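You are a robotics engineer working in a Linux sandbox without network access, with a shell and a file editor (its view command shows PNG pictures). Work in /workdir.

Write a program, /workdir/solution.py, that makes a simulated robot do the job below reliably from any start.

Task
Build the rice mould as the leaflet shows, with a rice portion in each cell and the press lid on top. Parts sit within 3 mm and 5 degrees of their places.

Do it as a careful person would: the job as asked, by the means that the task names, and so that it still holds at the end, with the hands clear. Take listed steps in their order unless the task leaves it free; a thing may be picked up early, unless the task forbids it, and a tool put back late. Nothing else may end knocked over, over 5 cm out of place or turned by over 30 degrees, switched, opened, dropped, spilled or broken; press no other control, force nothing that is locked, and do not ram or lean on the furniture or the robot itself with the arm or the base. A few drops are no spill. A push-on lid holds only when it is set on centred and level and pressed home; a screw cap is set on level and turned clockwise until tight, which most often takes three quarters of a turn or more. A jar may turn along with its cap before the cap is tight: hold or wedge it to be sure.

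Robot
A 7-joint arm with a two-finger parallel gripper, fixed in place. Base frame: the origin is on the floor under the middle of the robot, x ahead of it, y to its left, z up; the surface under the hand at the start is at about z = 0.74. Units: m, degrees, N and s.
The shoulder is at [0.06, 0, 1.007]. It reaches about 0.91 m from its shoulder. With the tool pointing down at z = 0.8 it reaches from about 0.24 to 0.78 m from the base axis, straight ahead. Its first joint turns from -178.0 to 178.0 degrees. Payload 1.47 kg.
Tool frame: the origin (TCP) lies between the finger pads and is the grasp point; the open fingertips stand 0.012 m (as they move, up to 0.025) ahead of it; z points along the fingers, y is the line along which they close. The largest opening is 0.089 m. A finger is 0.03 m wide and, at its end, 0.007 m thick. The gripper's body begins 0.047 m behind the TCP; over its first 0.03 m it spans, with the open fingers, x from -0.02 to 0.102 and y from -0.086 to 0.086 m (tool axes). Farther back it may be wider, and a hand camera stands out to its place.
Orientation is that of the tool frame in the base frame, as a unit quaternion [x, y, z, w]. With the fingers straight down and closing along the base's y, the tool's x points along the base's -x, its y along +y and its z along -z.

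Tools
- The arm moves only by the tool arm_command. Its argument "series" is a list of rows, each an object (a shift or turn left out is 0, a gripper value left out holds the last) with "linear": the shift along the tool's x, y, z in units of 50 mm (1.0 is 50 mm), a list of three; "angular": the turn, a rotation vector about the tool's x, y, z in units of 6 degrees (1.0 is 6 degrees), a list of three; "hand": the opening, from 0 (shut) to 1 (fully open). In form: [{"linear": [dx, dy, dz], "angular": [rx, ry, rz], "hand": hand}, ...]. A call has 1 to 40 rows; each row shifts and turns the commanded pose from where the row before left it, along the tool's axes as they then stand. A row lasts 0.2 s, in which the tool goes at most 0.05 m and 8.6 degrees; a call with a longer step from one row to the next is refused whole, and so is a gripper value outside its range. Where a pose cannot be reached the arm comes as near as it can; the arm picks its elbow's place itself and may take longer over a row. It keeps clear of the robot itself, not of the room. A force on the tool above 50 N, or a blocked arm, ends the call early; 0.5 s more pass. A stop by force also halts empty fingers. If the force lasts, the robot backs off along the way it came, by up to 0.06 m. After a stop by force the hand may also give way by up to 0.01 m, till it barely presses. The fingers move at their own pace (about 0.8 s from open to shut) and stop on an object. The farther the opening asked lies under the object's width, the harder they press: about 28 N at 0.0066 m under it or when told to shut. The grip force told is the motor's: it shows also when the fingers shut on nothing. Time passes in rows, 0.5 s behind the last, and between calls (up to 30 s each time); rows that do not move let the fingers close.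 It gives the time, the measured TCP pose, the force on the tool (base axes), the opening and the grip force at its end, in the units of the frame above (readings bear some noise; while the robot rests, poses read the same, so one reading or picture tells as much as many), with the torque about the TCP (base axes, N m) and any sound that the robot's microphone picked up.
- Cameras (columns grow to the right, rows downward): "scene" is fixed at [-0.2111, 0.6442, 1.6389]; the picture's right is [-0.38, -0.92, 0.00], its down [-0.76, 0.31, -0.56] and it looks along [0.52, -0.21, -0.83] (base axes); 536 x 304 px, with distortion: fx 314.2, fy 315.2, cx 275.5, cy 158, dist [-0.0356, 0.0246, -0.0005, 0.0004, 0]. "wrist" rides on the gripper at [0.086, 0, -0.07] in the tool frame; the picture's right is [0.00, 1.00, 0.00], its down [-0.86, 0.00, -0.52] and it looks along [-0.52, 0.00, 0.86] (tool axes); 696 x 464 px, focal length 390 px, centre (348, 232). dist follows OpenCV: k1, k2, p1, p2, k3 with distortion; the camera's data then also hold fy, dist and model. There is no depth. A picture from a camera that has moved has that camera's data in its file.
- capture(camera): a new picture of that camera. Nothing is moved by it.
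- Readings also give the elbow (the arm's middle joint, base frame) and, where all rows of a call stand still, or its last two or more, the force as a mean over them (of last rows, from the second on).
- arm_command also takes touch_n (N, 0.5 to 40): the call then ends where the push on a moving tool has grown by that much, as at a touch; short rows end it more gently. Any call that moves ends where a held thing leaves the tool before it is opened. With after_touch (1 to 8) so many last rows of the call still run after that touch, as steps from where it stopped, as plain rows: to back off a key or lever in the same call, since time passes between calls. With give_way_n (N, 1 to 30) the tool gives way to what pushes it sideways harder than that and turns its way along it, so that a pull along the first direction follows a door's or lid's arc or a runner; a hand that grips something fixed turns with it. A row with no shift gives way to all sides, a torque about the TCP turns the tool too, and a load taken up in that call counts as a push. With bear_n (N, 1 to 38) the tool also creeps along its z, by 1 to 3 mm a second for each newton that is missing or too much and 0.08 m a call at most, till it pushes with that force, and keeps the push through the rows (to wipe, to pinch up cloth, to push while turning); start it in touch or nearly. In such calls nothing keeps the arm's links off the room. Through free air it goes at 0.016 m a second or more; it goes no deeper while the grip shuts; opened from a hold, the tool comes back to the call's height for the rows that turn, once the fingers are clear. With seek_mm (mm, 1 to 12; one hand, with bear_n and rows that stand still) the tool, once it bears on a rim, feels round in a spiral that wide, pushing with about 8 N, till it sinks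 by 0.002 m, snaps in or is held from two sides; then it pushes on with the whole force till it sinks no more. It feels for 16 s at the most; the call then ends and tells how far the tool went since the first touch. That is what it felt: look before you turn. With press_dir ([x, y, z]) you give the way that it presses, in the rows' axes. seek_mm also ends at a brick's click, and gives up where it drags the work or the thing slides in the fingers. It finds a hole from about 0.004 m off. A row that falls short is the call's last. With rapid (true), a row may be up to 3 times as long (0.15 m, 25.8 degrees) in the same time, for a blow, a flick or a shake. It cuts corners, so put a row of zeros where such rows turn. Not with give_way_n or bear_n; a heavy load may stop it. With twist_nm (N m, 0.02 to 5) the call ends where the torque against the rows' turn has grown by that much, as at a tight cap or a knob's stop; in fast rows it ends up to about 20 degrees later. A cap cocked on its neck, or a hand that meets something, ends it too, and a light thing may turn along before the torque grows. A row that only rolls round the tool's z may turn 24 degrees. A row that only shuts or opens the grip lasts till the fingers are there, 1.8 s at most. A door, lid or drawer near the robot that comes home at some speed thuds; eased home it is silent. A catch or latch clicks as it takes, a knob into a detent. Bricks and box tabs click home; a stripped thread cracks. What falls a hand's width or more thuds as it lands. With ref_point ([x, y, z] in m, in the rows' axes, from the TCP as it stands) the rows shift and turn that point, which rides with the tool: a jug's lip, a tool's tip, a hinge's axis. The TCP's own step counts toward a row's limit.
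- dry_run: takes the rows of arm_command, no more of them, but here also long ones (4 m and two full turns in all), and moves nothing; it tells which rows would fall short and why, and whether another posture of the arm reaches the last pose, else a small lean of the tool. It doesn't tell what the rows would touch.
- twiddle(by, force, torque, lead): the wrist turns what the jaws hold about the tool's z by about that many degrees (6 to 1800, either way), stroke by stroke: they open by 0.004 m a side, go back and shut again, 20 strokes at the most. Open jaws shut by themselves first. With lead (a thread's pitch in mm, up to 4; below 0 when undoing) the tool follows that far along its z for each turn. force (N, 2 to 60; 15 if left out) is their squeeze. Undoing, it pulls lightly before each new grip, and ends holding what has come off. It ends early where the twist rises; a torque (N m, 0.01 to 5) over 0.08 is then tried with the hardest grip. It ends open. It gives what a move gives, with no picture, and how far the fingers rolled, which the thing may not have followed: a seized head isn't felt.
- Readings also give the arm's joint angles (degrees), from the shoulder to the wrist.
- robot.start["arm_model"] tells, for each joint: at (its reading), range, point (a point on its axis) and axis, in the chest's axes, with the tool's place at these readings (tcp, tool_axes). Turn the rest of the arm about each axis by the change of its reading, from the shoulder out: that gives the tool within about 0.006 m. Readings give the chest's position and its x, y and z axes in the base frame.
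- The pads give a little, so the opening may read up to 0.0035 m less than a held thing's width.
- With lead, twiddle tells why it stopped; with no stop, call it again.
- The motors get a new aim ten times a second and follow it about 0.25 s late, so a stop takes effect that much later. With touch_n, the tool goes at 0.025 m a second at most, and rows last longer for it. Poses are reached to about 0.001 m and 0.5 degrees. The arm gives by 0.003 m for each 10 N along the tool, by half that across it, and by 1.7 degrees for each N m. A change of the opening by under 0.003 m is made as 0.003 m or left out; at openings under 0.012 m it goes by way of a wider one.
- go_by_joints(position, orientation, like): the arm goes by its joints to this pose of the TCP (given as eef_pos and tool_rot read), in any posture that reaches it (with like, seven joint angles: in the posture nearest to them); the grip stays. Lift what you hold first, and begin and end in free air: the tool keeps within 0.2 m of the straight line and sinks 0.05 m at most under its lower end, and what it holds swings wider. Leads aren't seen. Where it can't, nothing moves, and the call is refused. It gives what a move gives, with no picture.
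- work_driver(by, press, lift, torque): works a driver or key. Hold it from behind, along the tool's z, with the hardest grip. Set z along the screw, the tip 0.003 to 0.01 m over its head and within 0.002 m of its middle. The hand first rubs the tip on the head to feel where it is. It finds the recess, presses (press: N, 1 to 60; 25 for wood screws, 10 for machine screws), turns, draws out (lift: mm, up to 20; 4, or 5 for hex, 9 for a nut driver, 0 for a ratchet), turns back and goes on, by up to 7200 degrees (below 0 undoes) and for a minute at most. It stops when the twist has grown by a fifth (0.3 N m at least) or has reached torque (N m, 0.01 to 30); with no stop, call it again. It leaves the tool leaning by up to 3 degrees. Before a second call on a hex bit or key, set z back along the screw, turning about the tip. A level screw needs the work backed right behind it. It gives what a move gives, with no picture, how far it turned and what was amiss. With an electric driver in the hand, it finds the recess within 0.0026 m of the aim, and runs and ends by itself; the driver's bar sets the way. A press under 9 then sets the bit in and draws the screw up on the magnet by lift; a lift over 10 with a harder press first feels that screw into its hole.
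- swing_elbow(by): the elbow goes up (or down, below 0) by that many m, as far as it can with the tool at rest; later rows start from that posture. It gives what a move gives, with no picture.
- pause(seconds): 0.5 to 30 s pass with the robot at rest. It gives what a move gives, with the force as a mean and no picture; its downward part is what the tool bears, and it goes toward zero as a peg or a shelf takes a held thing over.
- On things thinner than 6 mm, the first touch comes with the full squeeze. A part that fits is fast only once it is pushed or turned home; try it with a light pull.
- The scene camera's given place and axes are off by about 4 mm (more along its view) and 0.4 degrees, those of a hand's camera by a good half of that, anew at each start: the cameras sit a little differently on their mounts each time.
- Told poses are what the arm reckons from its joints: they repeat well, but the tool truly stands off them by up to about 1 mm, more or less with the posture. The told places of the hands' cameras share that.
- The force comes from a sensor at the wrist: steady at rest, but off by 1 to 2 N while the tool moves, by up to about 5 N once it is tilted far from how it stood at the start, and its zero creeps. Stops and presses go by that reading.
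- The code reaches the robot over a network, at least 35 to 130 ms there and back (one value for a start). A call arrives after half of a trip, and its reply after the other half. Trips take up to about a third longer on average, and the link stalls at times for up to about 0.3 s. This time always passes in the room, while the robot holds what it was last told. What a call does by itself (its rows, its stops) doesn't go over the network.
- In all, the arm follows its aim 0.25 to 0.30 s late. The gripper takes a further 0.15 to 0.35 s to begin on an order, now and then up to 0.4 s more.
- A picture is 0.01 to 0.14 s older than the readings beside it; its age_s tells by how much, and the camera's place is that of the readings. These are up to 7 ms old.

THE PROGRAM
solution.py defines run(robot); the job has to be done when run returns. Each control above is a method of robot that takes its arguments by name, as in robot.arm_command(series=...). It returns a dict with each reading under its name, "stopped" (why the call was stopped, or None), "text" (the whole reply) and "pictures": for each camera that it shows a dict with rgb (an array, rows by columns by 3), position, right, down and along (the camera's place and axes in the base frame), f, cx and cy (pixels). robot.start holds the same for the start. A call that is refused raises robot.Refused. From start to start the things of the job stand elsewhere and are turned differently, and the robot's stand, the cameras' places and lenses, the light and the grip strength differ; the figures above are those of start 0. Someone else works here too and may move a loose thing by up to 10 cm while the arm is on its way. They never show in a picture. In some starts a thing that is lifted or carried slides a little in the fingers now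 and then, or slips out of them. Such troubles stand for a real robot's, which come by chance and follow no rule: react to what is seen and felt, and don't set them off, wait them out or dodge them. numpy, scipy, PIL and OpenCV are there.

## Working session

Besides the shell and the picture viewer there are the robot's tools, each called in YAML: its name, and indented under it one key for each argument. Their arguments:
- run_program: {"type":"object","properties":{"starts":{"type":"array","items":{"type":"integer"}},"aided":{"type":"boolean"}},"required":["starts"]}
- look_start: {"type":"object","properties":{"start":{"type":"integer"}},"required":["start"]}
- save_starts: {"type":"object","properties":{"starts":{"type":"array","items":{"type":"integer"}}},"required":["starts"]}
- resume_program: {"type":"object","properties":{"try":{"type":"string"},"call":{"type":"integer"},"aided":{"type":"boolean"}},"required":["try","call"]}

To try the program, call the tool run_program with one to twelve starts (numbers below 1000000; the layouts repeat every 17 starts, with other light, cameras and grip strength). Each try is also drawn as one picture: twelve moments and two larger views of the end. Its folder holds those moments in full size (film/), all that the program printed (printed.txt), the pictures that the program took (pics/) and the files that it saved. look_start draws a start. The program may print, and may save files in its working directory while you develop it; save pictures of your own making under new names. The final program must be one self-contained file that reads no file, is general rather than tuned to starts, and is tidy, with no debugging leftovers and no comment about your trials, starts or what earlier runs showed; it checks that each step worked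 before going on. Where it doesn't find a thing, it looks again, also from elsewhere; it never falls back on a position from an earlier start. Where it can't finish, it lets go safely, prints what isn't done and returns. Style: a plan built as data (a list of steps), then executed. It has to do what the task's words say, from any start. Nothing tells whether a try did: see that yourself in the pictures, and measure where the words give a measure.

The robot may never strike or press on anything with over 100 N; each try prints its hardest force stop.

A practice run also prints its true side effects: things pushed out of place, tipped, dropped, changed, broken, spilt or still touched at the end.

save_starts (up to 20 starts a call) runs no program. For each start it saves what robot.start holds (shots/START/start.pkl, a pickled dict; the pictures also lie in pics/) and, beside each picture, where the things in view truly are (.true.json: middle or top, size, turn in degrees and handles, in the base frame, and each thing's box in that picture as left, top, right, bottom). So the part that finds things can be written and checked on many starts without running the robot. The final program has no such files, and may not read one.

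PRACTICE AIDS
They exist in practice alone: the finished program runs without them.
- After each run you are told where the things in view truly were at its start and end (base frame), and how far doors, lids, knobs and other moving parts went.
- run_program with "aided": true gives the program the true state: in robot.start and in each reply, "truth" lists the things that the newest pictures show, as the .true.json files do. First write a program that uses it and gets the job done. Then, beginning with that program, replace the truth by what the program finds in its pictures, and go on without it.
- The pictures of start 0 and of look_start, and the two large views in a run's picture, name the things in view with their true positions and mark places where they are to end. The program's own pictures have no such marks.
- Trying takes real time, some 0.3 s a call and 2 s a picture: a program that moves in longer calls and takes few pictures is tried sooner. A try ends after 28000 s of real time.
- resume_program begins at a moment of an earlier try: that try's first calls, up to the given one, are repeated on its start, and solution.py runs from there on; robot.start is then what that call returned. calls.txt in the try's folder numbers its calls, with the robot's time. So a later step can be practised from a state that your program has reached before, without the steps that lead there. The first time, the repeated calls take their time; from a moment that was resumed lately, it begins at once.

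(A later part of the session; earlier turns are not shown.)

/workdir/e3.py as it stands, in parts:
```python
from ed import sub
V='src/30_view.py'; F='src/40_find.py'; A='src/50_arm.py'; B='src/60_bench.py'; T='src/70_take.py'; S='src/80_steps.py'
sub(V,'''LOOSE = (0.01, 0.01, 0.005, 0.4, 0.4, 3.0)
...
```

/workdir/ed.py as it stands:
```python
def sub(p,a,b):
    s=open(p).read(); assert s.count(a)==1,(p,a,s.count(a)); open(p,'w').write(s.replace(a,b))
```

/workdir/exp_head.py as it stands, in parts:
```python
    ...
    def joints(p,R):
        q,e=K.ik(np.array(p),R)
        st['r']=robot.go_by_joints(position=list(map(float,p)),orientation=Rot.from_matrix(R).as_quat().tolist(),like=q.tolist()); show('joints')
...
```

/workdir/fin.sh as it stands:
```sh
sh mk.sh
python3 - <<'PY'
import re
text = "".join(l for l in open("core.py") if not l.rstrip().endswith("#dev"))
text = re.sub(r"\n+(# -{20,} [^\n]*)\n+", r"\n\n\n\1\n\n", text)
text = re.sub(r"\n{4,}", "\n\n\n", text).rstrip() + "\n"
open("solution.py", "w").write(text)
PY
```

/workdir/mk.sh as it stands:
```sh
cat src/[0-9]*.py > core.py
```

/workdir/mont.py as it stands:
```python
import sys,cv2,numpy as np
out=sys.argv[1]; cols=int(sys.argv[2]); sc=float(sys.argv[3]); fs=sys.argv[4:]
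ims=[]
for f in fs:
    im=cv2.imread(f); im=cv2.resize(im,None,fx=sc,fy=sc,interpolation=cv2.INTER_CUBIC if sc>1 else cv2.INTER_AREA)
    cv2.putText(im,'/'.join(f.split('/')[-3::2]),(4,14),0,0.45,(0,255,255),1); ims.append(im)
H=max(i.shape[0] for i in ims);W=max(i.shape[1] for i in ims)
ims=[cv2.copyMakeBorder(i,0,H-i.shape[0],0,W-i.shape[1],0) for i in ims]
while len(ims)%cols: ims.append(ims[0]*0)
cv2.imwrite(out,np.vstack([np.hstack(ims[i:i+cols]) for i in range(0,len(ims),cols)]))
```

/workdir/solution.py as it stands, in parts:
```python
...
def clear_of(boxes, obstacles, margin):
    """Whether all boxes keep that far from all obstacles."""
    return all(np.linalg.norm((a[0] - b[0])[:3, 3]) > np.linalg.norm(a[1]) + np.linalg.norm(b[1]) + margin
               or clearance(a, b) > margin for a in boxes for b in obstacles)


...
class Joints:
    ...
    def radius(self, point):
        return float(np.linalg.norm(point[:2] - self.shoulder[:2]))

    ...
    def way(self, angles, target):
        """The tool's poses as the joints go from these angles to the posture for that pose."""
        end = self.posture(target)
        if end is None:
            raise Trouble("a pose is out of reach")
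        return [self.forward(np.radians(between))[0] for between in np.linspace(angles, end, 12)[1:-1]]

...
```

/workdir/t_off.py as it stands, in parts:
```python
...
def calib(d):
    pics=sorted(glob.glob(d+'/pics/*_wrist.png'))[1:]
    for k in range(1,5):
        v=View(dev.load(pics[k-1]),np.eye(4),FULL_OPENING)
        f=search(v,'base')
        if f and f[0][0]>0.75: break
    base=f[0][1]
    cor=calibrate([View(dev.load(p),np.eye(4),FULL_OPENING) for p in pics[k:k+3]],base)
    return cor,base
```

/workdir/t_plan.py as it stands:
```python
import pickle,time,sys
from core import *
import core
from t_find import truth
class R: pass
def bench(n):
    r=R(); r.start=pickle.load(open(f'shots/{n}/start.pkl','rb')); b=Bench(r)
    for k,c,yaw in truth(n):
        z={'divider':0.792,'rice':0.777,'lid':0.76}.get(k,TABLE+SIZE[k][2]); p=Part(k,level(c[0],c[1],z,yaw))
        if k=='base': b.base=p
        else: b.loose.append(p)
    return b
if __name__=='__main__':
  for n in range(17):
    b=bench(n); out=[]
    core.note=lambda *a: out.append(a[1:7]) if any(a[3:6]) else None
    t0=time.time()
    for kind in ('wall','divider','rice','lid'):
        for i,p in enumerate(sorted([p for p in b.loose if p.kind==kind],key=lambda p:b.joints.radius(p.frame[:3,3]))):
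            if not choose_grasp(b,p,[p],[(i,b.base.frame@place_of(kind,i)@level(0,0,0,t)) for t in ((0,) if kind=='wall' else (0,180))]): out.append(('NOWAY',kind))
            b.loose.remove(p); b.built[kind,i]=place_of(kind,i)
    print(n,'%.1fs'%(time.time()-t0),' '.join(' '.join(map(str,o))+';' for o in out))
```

resume_program:
  try: "033_start127"
  call: 205
  aided: true

```text
start 127: the program ran to its end; ended at 540 s after 178 calls; force stops 0; side effects: none; picture: runs/037_start127/film.png
truly, at the start (base frame, m): mould base middle [0.392, -0.055, 0.753], turned 65.0 degrees; slotted wall middle [0.625, 0.248, 0.765], turned -93.0 degrees; slotted wall middle [0.582, 0.275, 0.765], turned 90.0 degrees; divider middle [0.435, 0.326, 0.772], turned -88.0 degrees; divider middle [0.437, 0.29, 0.772], turned -88.0 degrees; divider middle [0.438, 0.254, 0.772], turned -88.0 degrees; divider middle [0.439, 0.218, 0.772], turned -88.0 degrees; divider middle [0.441, 0.182, 0.772], turned -88.0 degrees; divider middle [0.442, 0.146, 0.772], turned -88.0 degrees; rice portion middle [0.415, -0.308, 0.76], turned -103.0 degrees; rice portion middle [0.399, -0.377, 0.76], turned -103.0 degrees; rice portion middle [0.382, -0.445, 0.76], turned -103.0 degrees; rice portion middle [0.486, -0.362, 0.76], turned -103.0 degrees; rice portion middle [0.47, -0.43, 0.76], turned -103.0 degrees; press lid middle [0.608, -0.087, 0.764], turned -107.0 degrees; divider rack middle [0.439, 0.236, 0.751], turned -88.0 degrees
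truly, at the end (base frame, m): mould base middle [0.392, -0.055, 0.753], turned 65.0 degrees; slotted wall middle [0.423, -0.07, 0.781], turned -115.0 degrees; slotted wall middle [0.36, -0.04, 0.781], turned 65.0 degrees; divider middle [0.343, -0.159, 0.786], turned -115.0 degrees; press lid middle [0.392, -0.055, 0.824], turned -115.0 degrees; divider rack middle [0.439, 0.232, 0.751], turned -89.0 degrees; red tray middle [0.439, -0.386, 0.745], turned -103.0 degrees
```

```bash
cd /workdir && grep -v "track" runs/037_start127/printed.txt | cut -c1-190 | head -70
```

```text
 292.1 == find
 348.9 survey {'rack': [0.83], 'rice': [0.99, 0.98, 0.96, 0.95, 0.9], 'lid': [1.0]}
 348.9 == rice portion 1
 348.9 grasp rice r 0.551 0 0 0 0.019 0.033
 355.6   confirm rice [1.83 -0.57 0.00 | 0.00 0.00 -4.07] T(-0.9 -0.9 0.0 yaw -2 tilt 0)
 360.8   grip 0.0321 5.0 [-0.7, -0.1, 0.1] [0.51 -0.13 0.10 | 0.10 -0.13 0.18]
 366.6   inhand 0.0321 4.2 T(-0.7 -0.1 0.4 yaw 0 tilt 0)
 366.6   held [-0.24 -0.00 -0.00 | -0.00 0.00 -0.00] T(-0.5 -0.1 0.4 yaw 0 tilt 0)
 373.6   check rice 0.9870368
 373.6   placed T(-0.5 -0.7 -0.5 yaw -1 tilt 0)
 373.6 == rice portion 2
 373.6 grasp rice r 0.561 0 0 0 0.019 0.033
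 378.2   confirm rice [1.56 0.20 0.00 | 0.00 0.00 -3.19] T(-0.4 -1.3 0.0 yaw -2 tilt 0)
 384.4   grip 0.0321 4.4 [-0.6, 0.4, 0.2] [0.27 0.25 0.91 | 0.10 -0.12 -0.14]
 390.2   inhand 0.0321 4.1 T(0.2 -0.9 1.3 yaw 0 tilt 0)
 390.2   held [0.97 -0.00 0.01 | -0.00 0.00 0.00] T(-0.8 -0.9 1.3 yaw 0 tilt 0)
 397.7   check rice 0.9819249
 397.7   placed T(-1.6 -0.4 -0.5 yaw 0 tilt 0)
 397.7 == rice portion 3
 397.7 grasp rice r 0.596 0 0 0 0.019 0.033
 403.2   confirm rice [1.77 -0.36 0.00 | 0.00 0.00 -4.06] T(-0.3 -1.0 0.0 yaw -2 tilt 0)
 409.4   grip 0.0316 8.8 [-0.5, 0.1, 0.0] [0.36 -0.10 0.20 | 0.22 -0.14 -0.12]
 411.0 STOPPED stopped in row 1: the held thing left the tool; the commanded pose is now the measured one [0.4703, -0.4304, 0.8125] 0.0396
rice portion 3: a move was stopped: stopped in row 1: the held thing left the tool; the commanded pose is now the measured one
 411.0 TROUBLE a move was stopped: stopped in row 1: the held thing left the tool; th
 411.0 LOST rice [470.11 -430.77 806.90 | -0.17 -0.17 168.75]
 416.0 survey {'rice': [0.99, 0.97, 0.96]}
 416.0   TRUTH [('tion', [0.418, -0.339, 0.76], -101.0, 0), ('tion', [0.399, -0.377, 0.76], -103.0, 0), ('tion', [0.353, -0.138, 0.782], -116.0, 0), ('tion', [0.373, -0.097, 0.782], -115.0, 
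 416.0 grasp rice r 0.494 0 0 0 0.023 0.051
 419.9   confirm rice [-1.46 -1.78 0.00 | 0.00 0.00 -3.00] T(2.8 1.6 0.0 yaw 0 tilt 0)
 424.6   grip 0.0491 4.6 [-0.6, 0.3, 0.2] [0.14 -0.40 -0.23 | 0.00 0.00 -0.03]
 431.8   inhand 0.0491 4.4 T(0.5 2.4 0.6 yaw 0 tilt 0)
 431.8   held [0.00 1.89 -0.02 | 0.00 0.00 -0.00] T(0.5 0.5 0.6 yaw 0 tilt 0)
 438.7   check rice 0.99449414
 438.7   placed T(0.5 -0.4 -0.5 yaw 0 tilt 0)
 438.7 == rice portion 4
 438.7 grasp rice r 0.508 0 0 0 0.019 0.033
 443.8   confirm rice [1.67 0.65 0.00 | 0.00 0.00 -0.97] T(-1.0 -0.8 0.0 yaw -3 tilt 0)
 449.0   grip 0.0321 4.0 [-0.7, 0.4, -0.1] [0.16 -0.14 0.12 | -0.01 -0.11 0.23]
 455.0   inhand 0.0321 4.2 T(0.3 -1.1 1.3 yaw -0 tilt 0)
 455.0   held [0.97 0.00 0.01 | -0.00 -0.00 0.00] T(-0.7 -1.1 1.3 yaw -0 tilt 0)
 462.1   check rice 1.0
 462.1   placed T(-1.5 -0.3 -0.5 yaw -1 tilt 0)
 462.1 == rice portion 5
 462.1 grasp rice r 0.596 0 0 0 0.019 0.033
 467.8   confirm rice [2.27 0.15 0.00 | 0.00 0.00 -1.96] T(-0.5 -1.8 0.0 yaw -1 tilt 0)
 473.0   grip 0.0312 2.0 [-0.5, 0.1, 0.0] [0.30 0.71 -0.16 | 0.12 0.10 -0.08]
 481.3   inhand 0.0312 2.2 T(0.2 -0.4 0.5 yaw 0 tilt 1)
 481.3   held [0.97 0.00 0.01 | 0.00 -0.00 0.00] T(-0.8 -0.4 0.5 yaw 0 tilt 1)
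 488.5   check rice 1.0
 488.5   placed T(0.1 0.1 -0.5 yaw 0 tilt 0)
 488.5 == press lid
 488.5 grasp lid r 0.554 0 0 0 0.024 0.022
 492.6   confirm 0.99 2 [-0.50 -0.35 0.00 | 0.00 0.00 -0.03] T(0.5 -0.8 0.0 yaw 0 tilt 0)
 497.7   grip 0.022 27.4 [-1.2, 0.2, 0.2] [0.34 0.17 -0.43 | 0.14 -0.18 -0.01]
 503.1   inhand 0.022 27.7 T(0.3 -0.1 -0.4 yaw 0 tilt 0)
 503.1   hold quality 1.00
 503.1   held [-0.00 0.12 -0.25 | 0.01 -0.07 -0.11] T(0.3 -0.2 -0.2 yaw 0 tilt 0)
 510.4   seat 0 [0.58 0.33 -0.29 | 0.07 -0.03 -0.13] [-0.6, 0.0, -2.1] [-0.06, -0.05, -0.02]
 517.4   centre [ 0.0043 -0.0013]
 528.1   centre [ 0.0082 -0.0074]
 539.2   check 0.98 [0.90 0.33 -0.16 | -0.22 0.19 0.06]
 539.2   placed T(1.6 0.1 -0.0 yaw 0 tilt 0)
END                                                                                                                                                                                           
```

```bash
cd /workdir && grep -h -E "  grip 0\.(03|04[89]|05)" runs/0[12-3]*/printed.txt | awk '{print $3,$4}' | python -c "
import sys,numpy as np
a=np.array([l.split() for l in sys.stdin],float); a=a[(a[:,0]<0.035)]
print(len(a)); print(np.percentile(a[:,1],[0,5,25,50,75,95,99,100])); print(np.percentile(a[:,0],[0,5,25,50,75,95,99,100])); print(a[a[:,1]>6.3])"; grep -il -E "dent|spoil|squash" runs/*/printed.txt | head
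```

```text
167
[0.    2.83  3.4   4.    4.45  5.57  7.414 9.4  ]
[0.03   0.0316 0.0319 0.032  0.032  0.0325 0.0328 0.0328]
[[0.0317 6.7   ]
 [0.0317 9.4   ]
 [0.0316 8.8   ]]
```

```bash
cd /workdir && grep -A2 -B1 -E "  grip 0\.031[67] (6\.7|9\.4|8\.8)" runs/0[12-3]*/printed.txt | cut -c1-200; grep -h -E "inhand 0\.03" runs/0[12-3]*/printed.txt | awk '{print $4}' | sort -n | tail -5
```

```text
runs/015_start35/printed.txt- 297.0   confirm rice [1.30 -1.37 0.00 | 0.00 0.00 -4.84] T(0.2 -0.1 0.0 yaw -2 tilt 0)
runs/015_start35/printed.txt: 302.0   grip 0.0317 6.7 [0.1, 0.0, 0.2] [-0.28 0.16 0.23 | -0.14 -0.08 -0.05]
runs/015_start35/printed.txt- 308.2   inhand 0.0317 5.9 T(-1.1 -0.0 0.9 yaw 0 tilt 0)
runs/015_start35/printed.txt- 308.2   held [-0.24 0.00 -0.00 | -0.00 0.00 0.00] T(-0.9 -0.0 0.9 yaw 0 tilt 0)
--
runs/025_start72/printed.txt- 446.7   confirm rice [0.54 -3.76 0.00 | 0.00 0.00 -5.01] T(0.1 -0.7 0.0 yaw -2 tilt 0)
runs/025_start72/printed.txt: 452.2   grip 0.0317 9.4 [-0.2, 0.0, 0.3] [-0.08 0.16 0.24 | 0.12 -0.11 0.16]
runs/025_start72/printed.txt- 453.5 JOLT base [428.07 94.06 766.00 | -0.00 -0.00 -170.94] [431.34 115.53 766.00 | 0.00 0.00 174.78]
runs/025_start72/printed.txt- 460.7   inhand 0.0319 3.8 T(0.2 0.9 1.0 yaw 0 tilt 0)
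--
runs/037_start127/printed.txt- 403.2   confirm rice [1.77 -0.36 0.00 | 0.00 0.00 -4.06] T(-0.3 -1.0 0.0 yaw -2 tilt 0)
runs/037_start127/printed.txt: 409.4   grip 0.0316 8.8 [-0.5, 0.1, 0.0] [0.36 -0.10 0.20 | 0.22 -0.14 -0.12]
runs/037_start127/printed.txt- 411.0 STOPPED stopped in row 1: the held thing left the tool; the commanded pose is now the measured one [0.4703, -0.4304, 0.8125] 0.0396
runs/037_start127/printed.txt-rice portion 3: a move was stopped: stopped in row 1: the held thing left the tool; the commanded pose is now the measured one
5.8
5.8
5.9
5.9
6.0
```

```bash
cd /workdir && sh fin.sh && awk 'length>120' solution.py; OMP_NUM_THREADS=1 python -c "import solution" && OMP_NUM_THREADS=1 python t_plan.py 2>&1 | cut -c1-200
```

```text
        if (0.3 < bench.joints.radius(frame[:3, 3] + end) < 0.7 and clear_of([(way[-1] @ frame, half)], obstacles, 0.025)
0 0.4s wall r 0.762 0 12 5 0.033; rice r 0.724 0 -6 0 0.019; rice r 0.734 0 0 -5 0.019;
1 0.5s rice r 0.633 0 -6 0 0.019;
2 0.5s wall r 0.783 0 6 15 0.033;
3 0.4s wall r 0.738 0 12 0 0.033;
4 0.4s wall r 0.722 0 6 0 0.033;
5 0.5s 
6 0.7s wall r 0.772 0 0 -15 0.033; wall r 0.869 0.07 30 10 0.033; lid r 0.729 0 0 5 0.024;
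7 0.4s lid r 0.746 0 -6 -5 0.024;
8 0.4s 
9 0.7s wall r 0.806 0 -30 -5 0.033; wall r 0.863 0 6 40 0.033; lid r 0.803 0 0 20 0.021;
10 0.5s wall r 0.724 0 6 0 0.033; rice r 0.742 0 -12 0 0.019; rice r 0.757 0 -18 0 0.019; lid r 0.766 0 0 15 0.024;
11 0.4s rice r 0.747 0 -12 0 0.019;
12 0.4s 
13 0.5s wall r 0.785 0 0 20 0.033;
14 0.4s 
15 0.5s wall r 0.798 0 6 20 0.033; lid r 0.719 0 -6 0 0.024;
16 0.4s lid r 0.724 0 6 0 0.024;
```

```bash
cd /workdir && python - <<'E'
from ed import sub
sub('src/70_take.py','''        if (0.3 < bench.joints.radius(frame[:3, 3] + end) < 0.7 and clear_of([(way[-1] @ frame, half)], obstacles, 0.025)
                and all(''','''        in_reach = 0.3 < bench.joints.radius(frame[:3, 3] + end) < 0.7
        if (in_reach and clear_of([(way[-1] @ frame, half)], obstacles, 0.025)
                and all(''')
E
sh fin.sh && awk 'length>120' solution.py; OMP_NUM_THREADS=1 python -c "import solution"
```

```text
(no output)
```

run_program:
  starts: [136,137,138,139,140,141,142,143,144,145,146,147]

```text
start 136: the program ran to its end; ended at 482 s after 325 calls; force stops 0; side effects: none; picture: runs/038_start136/film.png
truly, at the start (base frame, m): mould base middle [0.353, 0.315, 0.753], turned -56.0 degrees; slotted wall middle [0.33, 0.713, 0.765], turned -55.0 degrees; slotted wall middle [0.261, 0.631, 0.765], turned 149.0 degrees; divider middle [0.121, 0.64, 0.772], turned -46.0 degrees; divider middle [0.146, 0.614, 0.772], turned -46.0 degrees; divider middle [0.171, 0.588, 0.772], turned -46.0 degrees; divider middle [0.196, 0.562, 0.772], turned -46.0 degrees; divider middle [0.221, 0.536, 0.772], turned -46.0 degrees; divider middle [0.246, 0.51, 0.772], turned -46.0 degrees; rice portion middle [0.645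, 0.139, 0.76], turned -18.0 degrees; rice portion middle [0.711, 0.117, 0.76], turned -18.0 degrees; rice portion middle [0.778, 0.096, 0.76], turned -18.0 degrees; rice portion middle [0.703, 0.206, 0.76], turned -18.0 degrees; rice portion middle [0.77, 0.185, 0.76], turned -18.0 degrees; press lid middle [0.536, 0.483, 0.764], turned 118.0 degrees; divider rack middle [0.183, 0.575, 0.751], turned -46.0 degrees
truly, at the end (base frame, m): mould base middle [0.353, 0.315, 0.753], turned -56.0 degrees; slotted wall middle [0.384, 0.335, 0.781], turned -56.0 degrees; slotted wall middle [0.324, 0.295, 0.781], turned 124.0 degrees; divider middle [0.417, 0.219, 0.786], turned -56.0 degrees; press lid middle [0.353, 0.315, 0.824], turned 124.0 degrees; divider rack middle [0.184, 0.574, 0.751], turned -46.0 degrees
rice portion 2: the rice is not where it was

start 137: the program ran to its end; ended at 513 s after 353 calls; force stops 0; side effects: none; picture: runs/038_start137/film.png
truly, at the start (base frame, m): mould base middle [0.38, 0.035, 0.753], turned -142.0 degrees; slotted wall middle [0.673, 0.37, 0.765], turned -74.0 degrees; slotted wall middle [0.585, 0.39, 0.765], turned 95.0 degrees; divider middle [0.407, 0.403, 0.772], turned -84.0 degrees; divider middle [0.411, 0.367, 0.772], turned -84.0 degrees; divider middle [0.415, 0.332, 0.772], turned -84.0 degrees; divider middle [0.419, 0.296, 0.772], turned -84.0 degrees; divider middle [0.423, 0.26, 0.772], turned -84.0 degrees; divider middle [0.427, 0.224, 0.772], turned -84.0 degrees; rice portion middle [0.587, -0.19, 0.76], turned -124.0 degrees; rice portion middle [0.547, -0.248, 0.76], turned -124.0 degrees; rice portion middle [0.508, -0.305, 0.76], turned -124.0 degrees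; rice portion middle [0.635, -0.265, 0.76], turned -124.0 degrees; rice portion middle [0.596, -0.322, 0.76], turned -124.0 degrees; press lid middle [0.628, 0.047, 0.764], turned -104.0 degrees; red tray middle [0.581, -0.271, 0.745], turned -124.0 degrees
truly, at the end (base frame, m): mould base middle [0.38, 0.035, 0.753], turned -142.0 degrees; slotted wall middle [0.401, 0.008, 0.781], turned -142.0 degrees; slotted wall middle [0.358, 0.062, 0.781], turned 38.0 degrees; press lid middle [0.381, 0.035, 0.824], turned -142.0 degrees; divider rack middle [0.417, 0.314, 0.751], turned -83.0 degrees; red tray middle [0.581, -0.271, 0.745], turned -124.0 degrees
divider 3: a move was stopped: stopped in row 2: the held thing left the tool; the commanded pose is now the measured one

start 138: the program ran to its end; ended at 455 s after 314 calls; force stops 0; side effects: none; picture: runs/038_start138/film.png
truly, at the start (base frame, m): mould base middle [0.534, -0.006, 0.753], turned -73.0 degrees; slotted wall middle [0.775, 0.32, 0.765], turned -91.0 degrees; slotted wall middle [0.66, 0.345, 0.765], turned 85.0 degrees; divider middle [0.561, 0.385, 0.772], turned -101.0 degrees; divider middle [0.554, 0.35, 0.772], turned -101.0 degrees; divider middle [0.547, 0.315, 0.772], turned -101.0 degrees; divider middle [0.54, 0.279, 0.772], turned -101.0 degrees; divider middle [0.533, 0.244, 0.772], turned -101.0 degrees; divider middle [0.526, 0.209, 0.772], turned -101.0 degrees; rice portion middle [0.538, -0.263, 0.76], turned -114.0 degrees; rice portion middle [0.51, -0.327, 0.76], turned -114.0 degrees; rice portion middle [0.481, -0.391, 0.76], turned -114.0 degrees; rice portion middle [0.599, -0.328, 0.76], turned -114.0 degrees; rice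 portion middle [0.57, -0.392, 0.76], turned -114.0 degrees; press lid middle [0.75, 0.013, 0.764], turned -103.0 degrees; red tray middle [0.547, -0.344, 0.745], turned -114.0 degrees
truly, at the end (base frame, m): mould base middle [0.534, -0.006, 0.753], turned -73.0 degrees; slotted wall middle [0.501, -0.016, 0.781], turned 107.0 degrees; slotted wall middle [0.567, 0.004, 0.781], turned -73.0 degrees; divider middle [0.5, 0.105, 0.786], turned -73.0 degrees; press lid middle [0.534, -0.006, 0.824], turned 107.0 degrees; divider rack middle [0.543, 0.297, 0.751], turned -101.0 degrees; red tray middle [0.547, -0.344, 0.745], turned -114.0 degrees; mould leaflet middle [0.965, 0.108, 0.873], turned -93.0 degrees

start 139: the program ran to its end; ended at 455 s after 316 calls; force stops 0; side effects: none; picture: runs/038_start139/film.png
truly, at the start (base frame, m): mould base middle [0.493, -0.064, 0.753], turned 10.0 degrees; slotted wall middle [0.716, 0.339, 0.765], turned -90.0 degrees; slotted wall middle [0.615, 0.339, 0.765], turned 74.0 degrees; divider middle [0.457, 0.39, 0.772], turned -77.0 degrees; divider middle [0.466, 0.355, 0.772], turned -77.0 degrees; divider middle [0.474, 0.32, 0.772], turned -77.0 degrees; divider middle [0.482, 0.285, 0.772], turned -77.0 degrees; divider middle [0.491, 0.25, 0.772], turned -77.0 degrees; divider middle [0.499, 0.215, 0.772], turned -77.0 degrees; rice portion middle [0.537, -0.236, 0.76], turned -91.0 degrees; rice portion middle [0.536, -0.306, 0.76], turned -91.0 degrees; rice portion middle [0.535, -0.376, 0.76], turned -91.0 degrees; rice portion middle [0.618, -0.272, 0.76], turned -91.0 degrees; rice portion middle [0.617, -0.342, 0.76], turned -91.0 degrees; press lid middle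 [0.585, 0.105, 0.764], turned -10.0 degrees; divider rack middle [0.478, 0.302, 0.751], turned -77.0 degrees
truly, at the end (base frame, m): mould base middle [0.493, -0.064, 0.753], turned 10.0 degrees; slotted wall middle [0.499, -0.098, 0.781], turned -170.0 degrees; slotted wall middle [0.487, -0.03, 0.781], turned 10.0 degrees; divider middle [0.38, -0.083, 0.786], turned -170.0 degrees; press lid middle [0.494, -0.064, 0.824], turned 10.0 degrees; red tray middle [0.577, -0.307, 0.745], turned -91.0 degrees

start 140: the program ran to its end; ended at 472 s after 314 calls; force stops 0; side effects: none; picture: runs/038_start140/film.png
truly, at the start (base frame, m): mould base middle [0.433, 0.116, 0.753], turned 175.0 degrees; slotted wall middle [0.683, 0.365, 0.765], turned -113.0 degrees; slotted wall middle [0.575, 0.341, 0.765], turned 91.0 degrees; divider middle [0.495, 0.478, 0.772], turned -109.0 degrees; divider middle [0.483, 0.444, 0.772], turned -109.0 degrees; divider middle [0.471, 0.41, 0.772], turned -109.0 degrees; divider middle [0.46, 0.376, 0.772], turned -109.0 degrees; divider middle [0.448, 0.342, 0.772], turned -109.0 degrees; divider middle [0.436, 0.308, 0.772], turned -109.0 degrees; rice portion middle [0.538, -0.165, 0.76], turned -86.0 degrees; rice portion middle [0.543, -0.234, 0.76], turned -86.0 degrees; rice portion middle [0.548, -0.304, 0.76], turned -86.0 degrees; rice portion middle [0.622, -0.193, 0.76], turned -86.0 degrees; rice portion middle [0.627, -0.263, 0.76], turned -86.0 degrees; press lid middle [0.682, 0.059, 0.764], turned -79.0 degrees; red tray middle [0.584, -0.231, 0.745], turned -86.0 degrees
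truly, at the end (base frame, m): mould base middle [0.433, 0.116, 0.753], turned 175.0 degrees; slotted wall middle [0.43, 0.081, 0.781], turned 175.0 degrees; slotted wall middle [0.436, 0.15, 0.781], turned -5.0 degrees; press lid middle [0.432, 0.116, 0.824], turned -5.0 degrees; divider rack middle [0.466, 0.394, 0.751], turned -109.0 degrees

start 141: the program ran to its end; ended at 538 s after 377 calls; force stops 0; side effects: none; picture: runs/038_start141/film.png
truly, at the start (base frame, m): mould base middle [0.46, 0.059, 0.753], turned -94.0 degrees; slotted wall middle [0.593, 0.335, 0.765], turned -87.0 degrees; slotted wall middle [0.659, 0.336, 0.765], turned 76.0 degrees; divider middle [0.348, 0.458, 0.772], turned -82.0 degrees; divider middle [0.353, 0.422, 0.772], turned -82.0 degrees; divider middle [0.358, 0.386, 0.772], turned -82.0 degrees; divider middle [0.363, 0.351, 0.772], turned -82.0 degrees; divider middle [0.368, 0.315, 0.772], turned -82.0 degrees; divider middle [0.373, 0.279, 0.772], turned -82.0 degrees; rice portion middle [0.389, -0.196, 0.76], turned -87.0 degrees; rice portion middle [0.393, -0.266, 0.76], turned -87.0 degrees; rice portion middle [0.396, -0.336, 0.76], turned -87.0 degrees; rice portion middle [0.473, -0.227, 0.76], turned -87.0 degrees; rice portion middle [0.476, -0.297, 0.76], turned -87.0 degrees; press lid middle [0.616, -0.055, 0.764], turned -79.0 degrees; divider rack middle [0.36, 0.369, 0.751], turned -82.0 degrees
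truly, at the end (base frame, m): mould base middle [0.46, 0.059, 0.753], turned -94.0 degrees; slotted wall middle [0.495, 0.056, 0.781], turned -94.0 degrees; slotted wall middle [0.426, 0.061, 0.781], turned 86.0 degrees; divider middle [0.452, -0.056, 0.786], turned -94.0 degrees; press lid middle [0.461, 0.059, 0.824], turned 86.0 degrees; red tray middle [0.434, -0.264, 0.745], turned -87.0 degrees; divider rack middle [0.361, 0.365, 0.751], turned -84.0 degrees; mould leaflet middle [0.879, -0.043, 0.873], turned -83.0 degrees
divider 4: a move was stopped: stopped in row 1: the held thing left the tool; the commanded pose is now the measured one
divider 2: a move was stopped: stopped in row 2: the held thing left the tool; the commanded pose is now the measured one

start 142: the program ran to its end; ended at 481 s after 320 calls; force stops 0; side effects: none; picture: runs/038_start142/film.png
truly, at the start (base frame, m): mould base middle [0.534, 0.026, 0.753], turned -22.0 degrees; slotted wall middle [0.853, 0.356, 0.765], turned -112.0 degrees; slotted wall middle [0.735, 0.375, 0.765], turned 89.0 degrees; divider middle [0.602, 0.425, 0.772], turned -127.0 degrees; divider middle [0.58, 0.396, 0.772], turned -127.0 degrees; divider middle [0.559, 0.367, 0.772], turned -127.0 degrees; divider middle [0.538, 0.338, 0.772], turned -127.0 degrees; divider middle [0.516, 0.309, 0.772], turned -127.0 degrees; divider middle [0.495, 0.28, 0.772], turned -127.0 degrees; rice portion middle [0.667, -0.174, 0.76], turned -110.0 degrees; rice portion middle [0.642, -0.24, 0.76], turned -110.0 degrees; rice portion middle [0.618, -0.305, 0.76], turned -110.0 degrees; rice portion middle [0.731, -0.235, 0.76], turned -110.0 degrees; rice portion middle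 [0.707, -0.301, 0.76], turned -110.0 degrees; press lid middle [0.785, 0.081, 0.764], turned -82.0 degrees; divider rack middle [0.548, 0.353, 0.751], turned -127.0 degrees
truly, at the end (base frame, m): mould base middle [0.534, 0.026, 0.753], turned -22.0 degrees; slotted wall middle [0.548, 0.058, 0.781], turned -22.0 degrees; press lid middle [0.535, 0.026, 0.824], turned -22.0 degrees; divider rack middle [0.547, 0.351, 0.751], turned -127.0 degrees; red tray middle [0.681, -0.254, 0.745], turned -110.0 degrees

start 143: the program ran to its end; ended at 478 s after 315 calls; force stops 0; side effects: none; picture: runs/038_start143/film.png
truly, at the start (base frame, m): mould base middle [0.59, 0.057, 0.753], turned 12.0 degrees; slotted wall middle [0.632, 0.408, 0.765], turned -84.0 degrees; slotted wall middle [0.587, 0.359, 0.765], turned 92.0 degrees; divider middle [0.509, 0.46, 0.772], turned -107.0 degrees; divider middle [0.498, 0.425, 0.772], turned -107.0 degrees; divider middle [0.488, 0.391, 0.772], turned -107.0 degrees; divider middle [0.477, 0.356, 0.772], turned -107.0 degrees; divider middle [0.466, 0.322, 0.772], turned -107.0 degrees; divider middle [0.455, 0.288, 0.772], turned -107.0 degrees; rice portion middle [0.516, -0.163, 0.76], turned -63.0 degrees; rice portion middle [0.547, -0.226, 0.76], turned -63.0 degrees; rice portion middle [0.578, -0.289, 0.76], turned -63.0 degrees; rice portion middle [0.605, -0.158, 0.76], turned -63.0 degrees; rice portion middle [0.636, -0.221, 0.76], turned -63.0 degrees; press lid middle [0.723, 0.342, 0.764], turned 84.0 degrees; red tray middle [0.584, -0.208, 0.745], turned -63.0 degrees
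truly, at the end (base frame, m): mould base middle [0.59, 0.057, 0.753], turned 12.0 degrees; slotted wall middle [0.596, 0.023, 0.781], turned -168.0 degrees; slotted wall middle [0.582, 0.09, 0.781], turned 12.0 degrees; press lid middle [0.591, 0.057, 0.824], turned 12.0 degrees; red tray middle [0.584, -0.208, 0.745], turned -63.0 degrees; mould leaflet middle [0.916, 0.017, 0.873], turned -92.0 degrees; divider rack middle [0.481, 0.37, 0.751], turned -108.0 degrees

start 144: the program ran to its end; ended at 453 s after 315 calls; force stops 0; side effects: none; picture: runs/038_start144/film.png
truly, at the start (base frame, m): mould base middle [0.392, -0.055, 0.753], turned 65.0 degrees; slotted wall middle [0.625, 0.248, 0.765], turned -93.0 degrees; slotted wall middle [0.582, 0.275, 0.765], turned 90.0 degrees; divider middle [0.435, 0.326, 0.772], turned -88.0 degrees; divider middle [0.437, 0.29, 0.772], turned -88.0 degrees; divider middle [0.438, 0.254, 0.772], turned -88.0 degrees; divider middle [0.439, 0.218, 0.772], turned -88.0 degrees; divider middle [0.441, 0.182, 0.772], turned -88.0 degrees; divider middle [0.442, 0.146, 0.772], turned -88.0 degrees; rice portion middle [0.415, -0.308, 0.76], turned -103.0 degrees; rice portion middle [0.399, -0.377, 0.76], turned -103.0 degrees; rice portion middle [0.382, -0.445, 0.76], turned -103.0 degrees; rice portion middle [0.486, -0.362, 0.76], turned -103.0 degrees; rice portion middle [0.47, -0.43, 0.76], turned -103.0 degrees; press lid middle [0.608, -0.087, 0.764], turned -107.0 degrees; divider rack middle [0.439, 0.236, 0.751], turned -88.0 degrees
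truly, at the end (base frame, m): mould base middle [0.392, -0.055, 0.753], turned 65.0 degrees; slotted wall middle [0.423, -0.07, 0.781], turned -115.0 degrees; slotted wall middle [0.36, -0.04, 0.781], turned 65.0 degrees; divider middle [0.343, -0.159, 0.786], turned -115.0 degrees; press lid middle [0.393, -0.055, 0.824], turned -115.0 degrees; divider rack middle [0.439, 0.235, 0.751], turned -88.0 degrees; red tray middle [0.438, -0.386, 0.745], turned -103.0 degrees

start 145: the program ran to its end; ended at 510 s after 336 calls; force stops 0; side effects: none; picture: runs/038_start145/film.png
truly, at the start (base frame, m): mould base middle [0.671, -0.049, 0.753], turned -100.0 degrees; slotted wall middle [0.893, 0.226, 0.765], turned -88.0 degrees; slotted wall middle [0.811, 0.294, 0.765], turned 68.0 degrees; divider middle [0.662, 0.341, 0.772], turned -96.0 degrees; divider middle [0.659, 0.305, 0.772], turned -96.0 degrees; divider middle [0.655, 0.269, 0.772], turned -96.0 degrees; divider middle [0.651, 0.234, 0.772], turned -96.0 degrees; divider middle [0.647, 0.198, 0.772], turned -96.0 degrees; divider middle [0.644, 0.162, 0.772], turned -96.0 degrees; rice portion middle [0.545, -0.293, 0.76], turned -87.0 degrees; rice portion middle [0.548, -0.363, 0.76], turned -87.0 degrees; rice portion middle [0.552, -0.433, 0.76], turned -87.0 degrees; rice portion middle [0.628, -0.324, 0.76], turned -87.0 degrees; rice portion middle [0.632, -0.394, 0.76], turned -87.0 degrees; press lid middle [0.86, -0.074, 0.764], turned -95.0 degrees; red tray middle [0.589, -0.361, 0.745], turned -87.0 degrees
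truly, at the end (base frame, m): mould base middle [0.671, -0.049, 0.753], turned -100.0 degrees; slotted wall middle [0.705, -0.056, 0.781], turned -100.0 degrees; slotted wall middle [0.637, -0.043, 0.781], turned 80.0 degrees; divider middle [0.692, 0.064, 0.786], turned -100.0 degrees; press lid middle [0.671, -0.049, 0.824], turned 80.0 degrees; divider rack middle [0.653, 0.251, 0.751], turned -96.0 degrees; red tray middle [0.589, -0.361, 0.745], turned -87.0 degrees; mould leaflet middle [1.071, -0.155, 0.873], turned -87.0 degrees

start 146: the program ran to its end; ended at 614 s after 379 calls; force stops 2, the hardest at 53 N; side effects: none; picture: runs/038_start146/film.png
truly, at the start (base frame, m): mould base middle [0.526, -0.09, 0.753], turned -50.0 degrees; slotted wall middle [0.766, 0.162, 0.765], turned -93.0 degrees; slotted wall middle [0.718, 0.193, 0.765], turned 88.0 degrees; divider middle [0.512, 0.285, 0.772], turned -61.0 degrees; divider middle [0.53, 0.253, 0.772], turned -61.0 degrees; divider middle [0.548, 0.222, 0.772], turned -61.0 degrees; divider middle [0.565, 0.19, 0.772], turned -61.0 degrees; divider middle [0.583, 0.159, 0.772], turned -61.0 degrees; divider middle [0.601, 0.128, 0.772], turned -61.0 degrees; rice portion middle [0.555, -0.38, 0.76], turned -74.0 degrees; rice portion middle [0.575, -0.448, 0.76], turned -74.0 degrees; rice portion middle [0.594, -0.515, 0.76], turned -74.0 degrees; rice portion middle [0.644, -0.391, 0.76], turned -74.0 degrees; rice portion middle [0.663, -0.458, 0.76], turned -74.0 degrees; press lid middle [0.815, -0.126, 0.764], turned -101.0 degrees; divider rack middle [0.556, 0.206, 0.751], turned -61.0 degrees
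truly, at the end (base frame, m): mould base middle [0.526, -0.09, 0.753], turned -50.0 degrees; slotted wall middle [0.527, -0.093, 0.791], turned -50.0 degrees; slotted wall middle [0.596, -0.119, 0.788], turned -50.0 degrees; divider middle [0.53, 0.253, 0.772], turned -61.0 degrees; divider middle [0.548, 0.222, 0.772], turned -61.0 degrees; divider middle [0.565, 0.19, 0.772], turned -61.0 degrees; divider middle [0.583, 0.159, 0.772], turned -61.0 degrees; divider middle [0.601, 0.128, 0.772], turned -61.0 degrees; rice portion middle [0.555, -0.38, 0.76], turned -74.0 degrees; rice portion middle [0.575, -0.448, 0.76], turned -74.0 degrees; rice portion middle [0.594, -0.515, 0.76], turned -74.0 degrees; rice portion middle [0.644, -0.391, 0.76], turned -74.0 degrees; rice portion middle [0.663, -0.458, 0.76], turned -74.0 degrees; press lid middle [0.815, -0.126, 0.764], turned -101.0 degrees; divider rack middle [0.556, 0.206, 0.751], turned -61.0 degrees; red tray middle [0.614, -0.436, 0.745], turned -74.0 degrees
wall 1: a move was stopped: the held thing left the tool; the commanded pose is now the measured one
wall 1: a move was stopped: stopped in row 6: the force on the tool passed its limit at 50 N (the readings are from after the stop); the commanded pose is now the measured one
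wall 1: the wall does not go in
wall 1: the wall does not go in
wall 1: a move was stopped: stopped in row 6: the force on the tool passed its limit at 53 N (the readings are from after the stop); the commanded pose is now the measured one
wall 1: the wall does not go in
wall 1: the wall does not go in
Not done: wall 1, wall 2, divider 1, divider 6, divider 3, divider 4, divider 2, divider 5, rice portion 1, rice portion 2, rice portion 3, rice portion 4, rice portion 5, press lid

start 147: the program ran to its end; ended at 461 s after 317 calls; force stops 0; side effects: none; picture: runs/038_start147/film.png
truly, at the start (base frame, m): mould base middle [0.487, -0.025, 0.753], turned -175.0 degrees; slotted wall middle [0.708, 0.245, 0.765], turned -85.0 degrees; slotted wall middle [0.654, 0.198, 0.765], turned 85.0 degrees; divider middle [0.554, 0.3, 0.772], turned -107.0 degrees; divider middle [0.544, 0.266, 0.772], turned -107.0 degrees; divider middle [0.533, 0.231, 0.772], turned -107.0 degrees; divider middle [0.523, 0.197, 0.772], turned -107.0 degrees; divider middle [0.513, 0.162, 0.772], turned -107.0 degrees; divider middle [0.503, 0.128, 0.772], turned -107.0 degrees; rice portion middle [0.588, -0.328, 0.76], turned -92.0 degrees; rice portion middle [0.586, -0.398, 0.76], turned -92.0 degrees; rice portion middle [0.584, -0.468, 0.76], turned -92.0 degrees; rice portion middle [0.669, -0.365, 0.76], turned -92.0 degrees; rice portion middle [0.667, -0.435, 0.76], turned -92.0 degrees; press lid middle [0.751, -0.095, 0.764], turned -111.0 degrees; divider rack middle [0.528, 0.214, 0.751], turned -107.0 degrees
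truly, at the end (base frame, m): mould base middle [0.487, -0.025, 0.753], turned -175.0 degrees; slotted wall middle [0.49, -0.059, 0.781], turned -175.0 degrees; slotted wall middle [0.484, 0.01, 0.781], turned 5.0 degrees; press lid middle [0.487, -0.025, 0.824], turned -175.0 degrees; divider rack middle [0.528, 0.212, 0.751], turned -106.0 degrees; red tray middle [0.627, -0.399, 0.745], turned -92.0 degrees
```

```bash
cd /workdir && P=runs/038_start146/pics; ls $P/*_wrist.png | sed 's/.*\///;s/_wrist.png//' | tr '\n' ' '; python mont.py m_a.png 4 0.56 $(ls $P/*_wrist.png | tail -n +9 | head -20)
```

```text
000 003 007 011 015 018 022 026 031 043 047 051 055 060 066 072 078 084 089 094 098 103 108 118 122 126 133 137 140 143 148 153 159 164 170 174 179 182 187 197 204 207 215 218 221 225 229 234 240 245 251 255 259 262 267 271 281 288 291 298 302 305 308 312 318 323 328 334 338 342 345 350 354 357 364 367 371 374 378 383 388 394 399 403 407 410 415 
```

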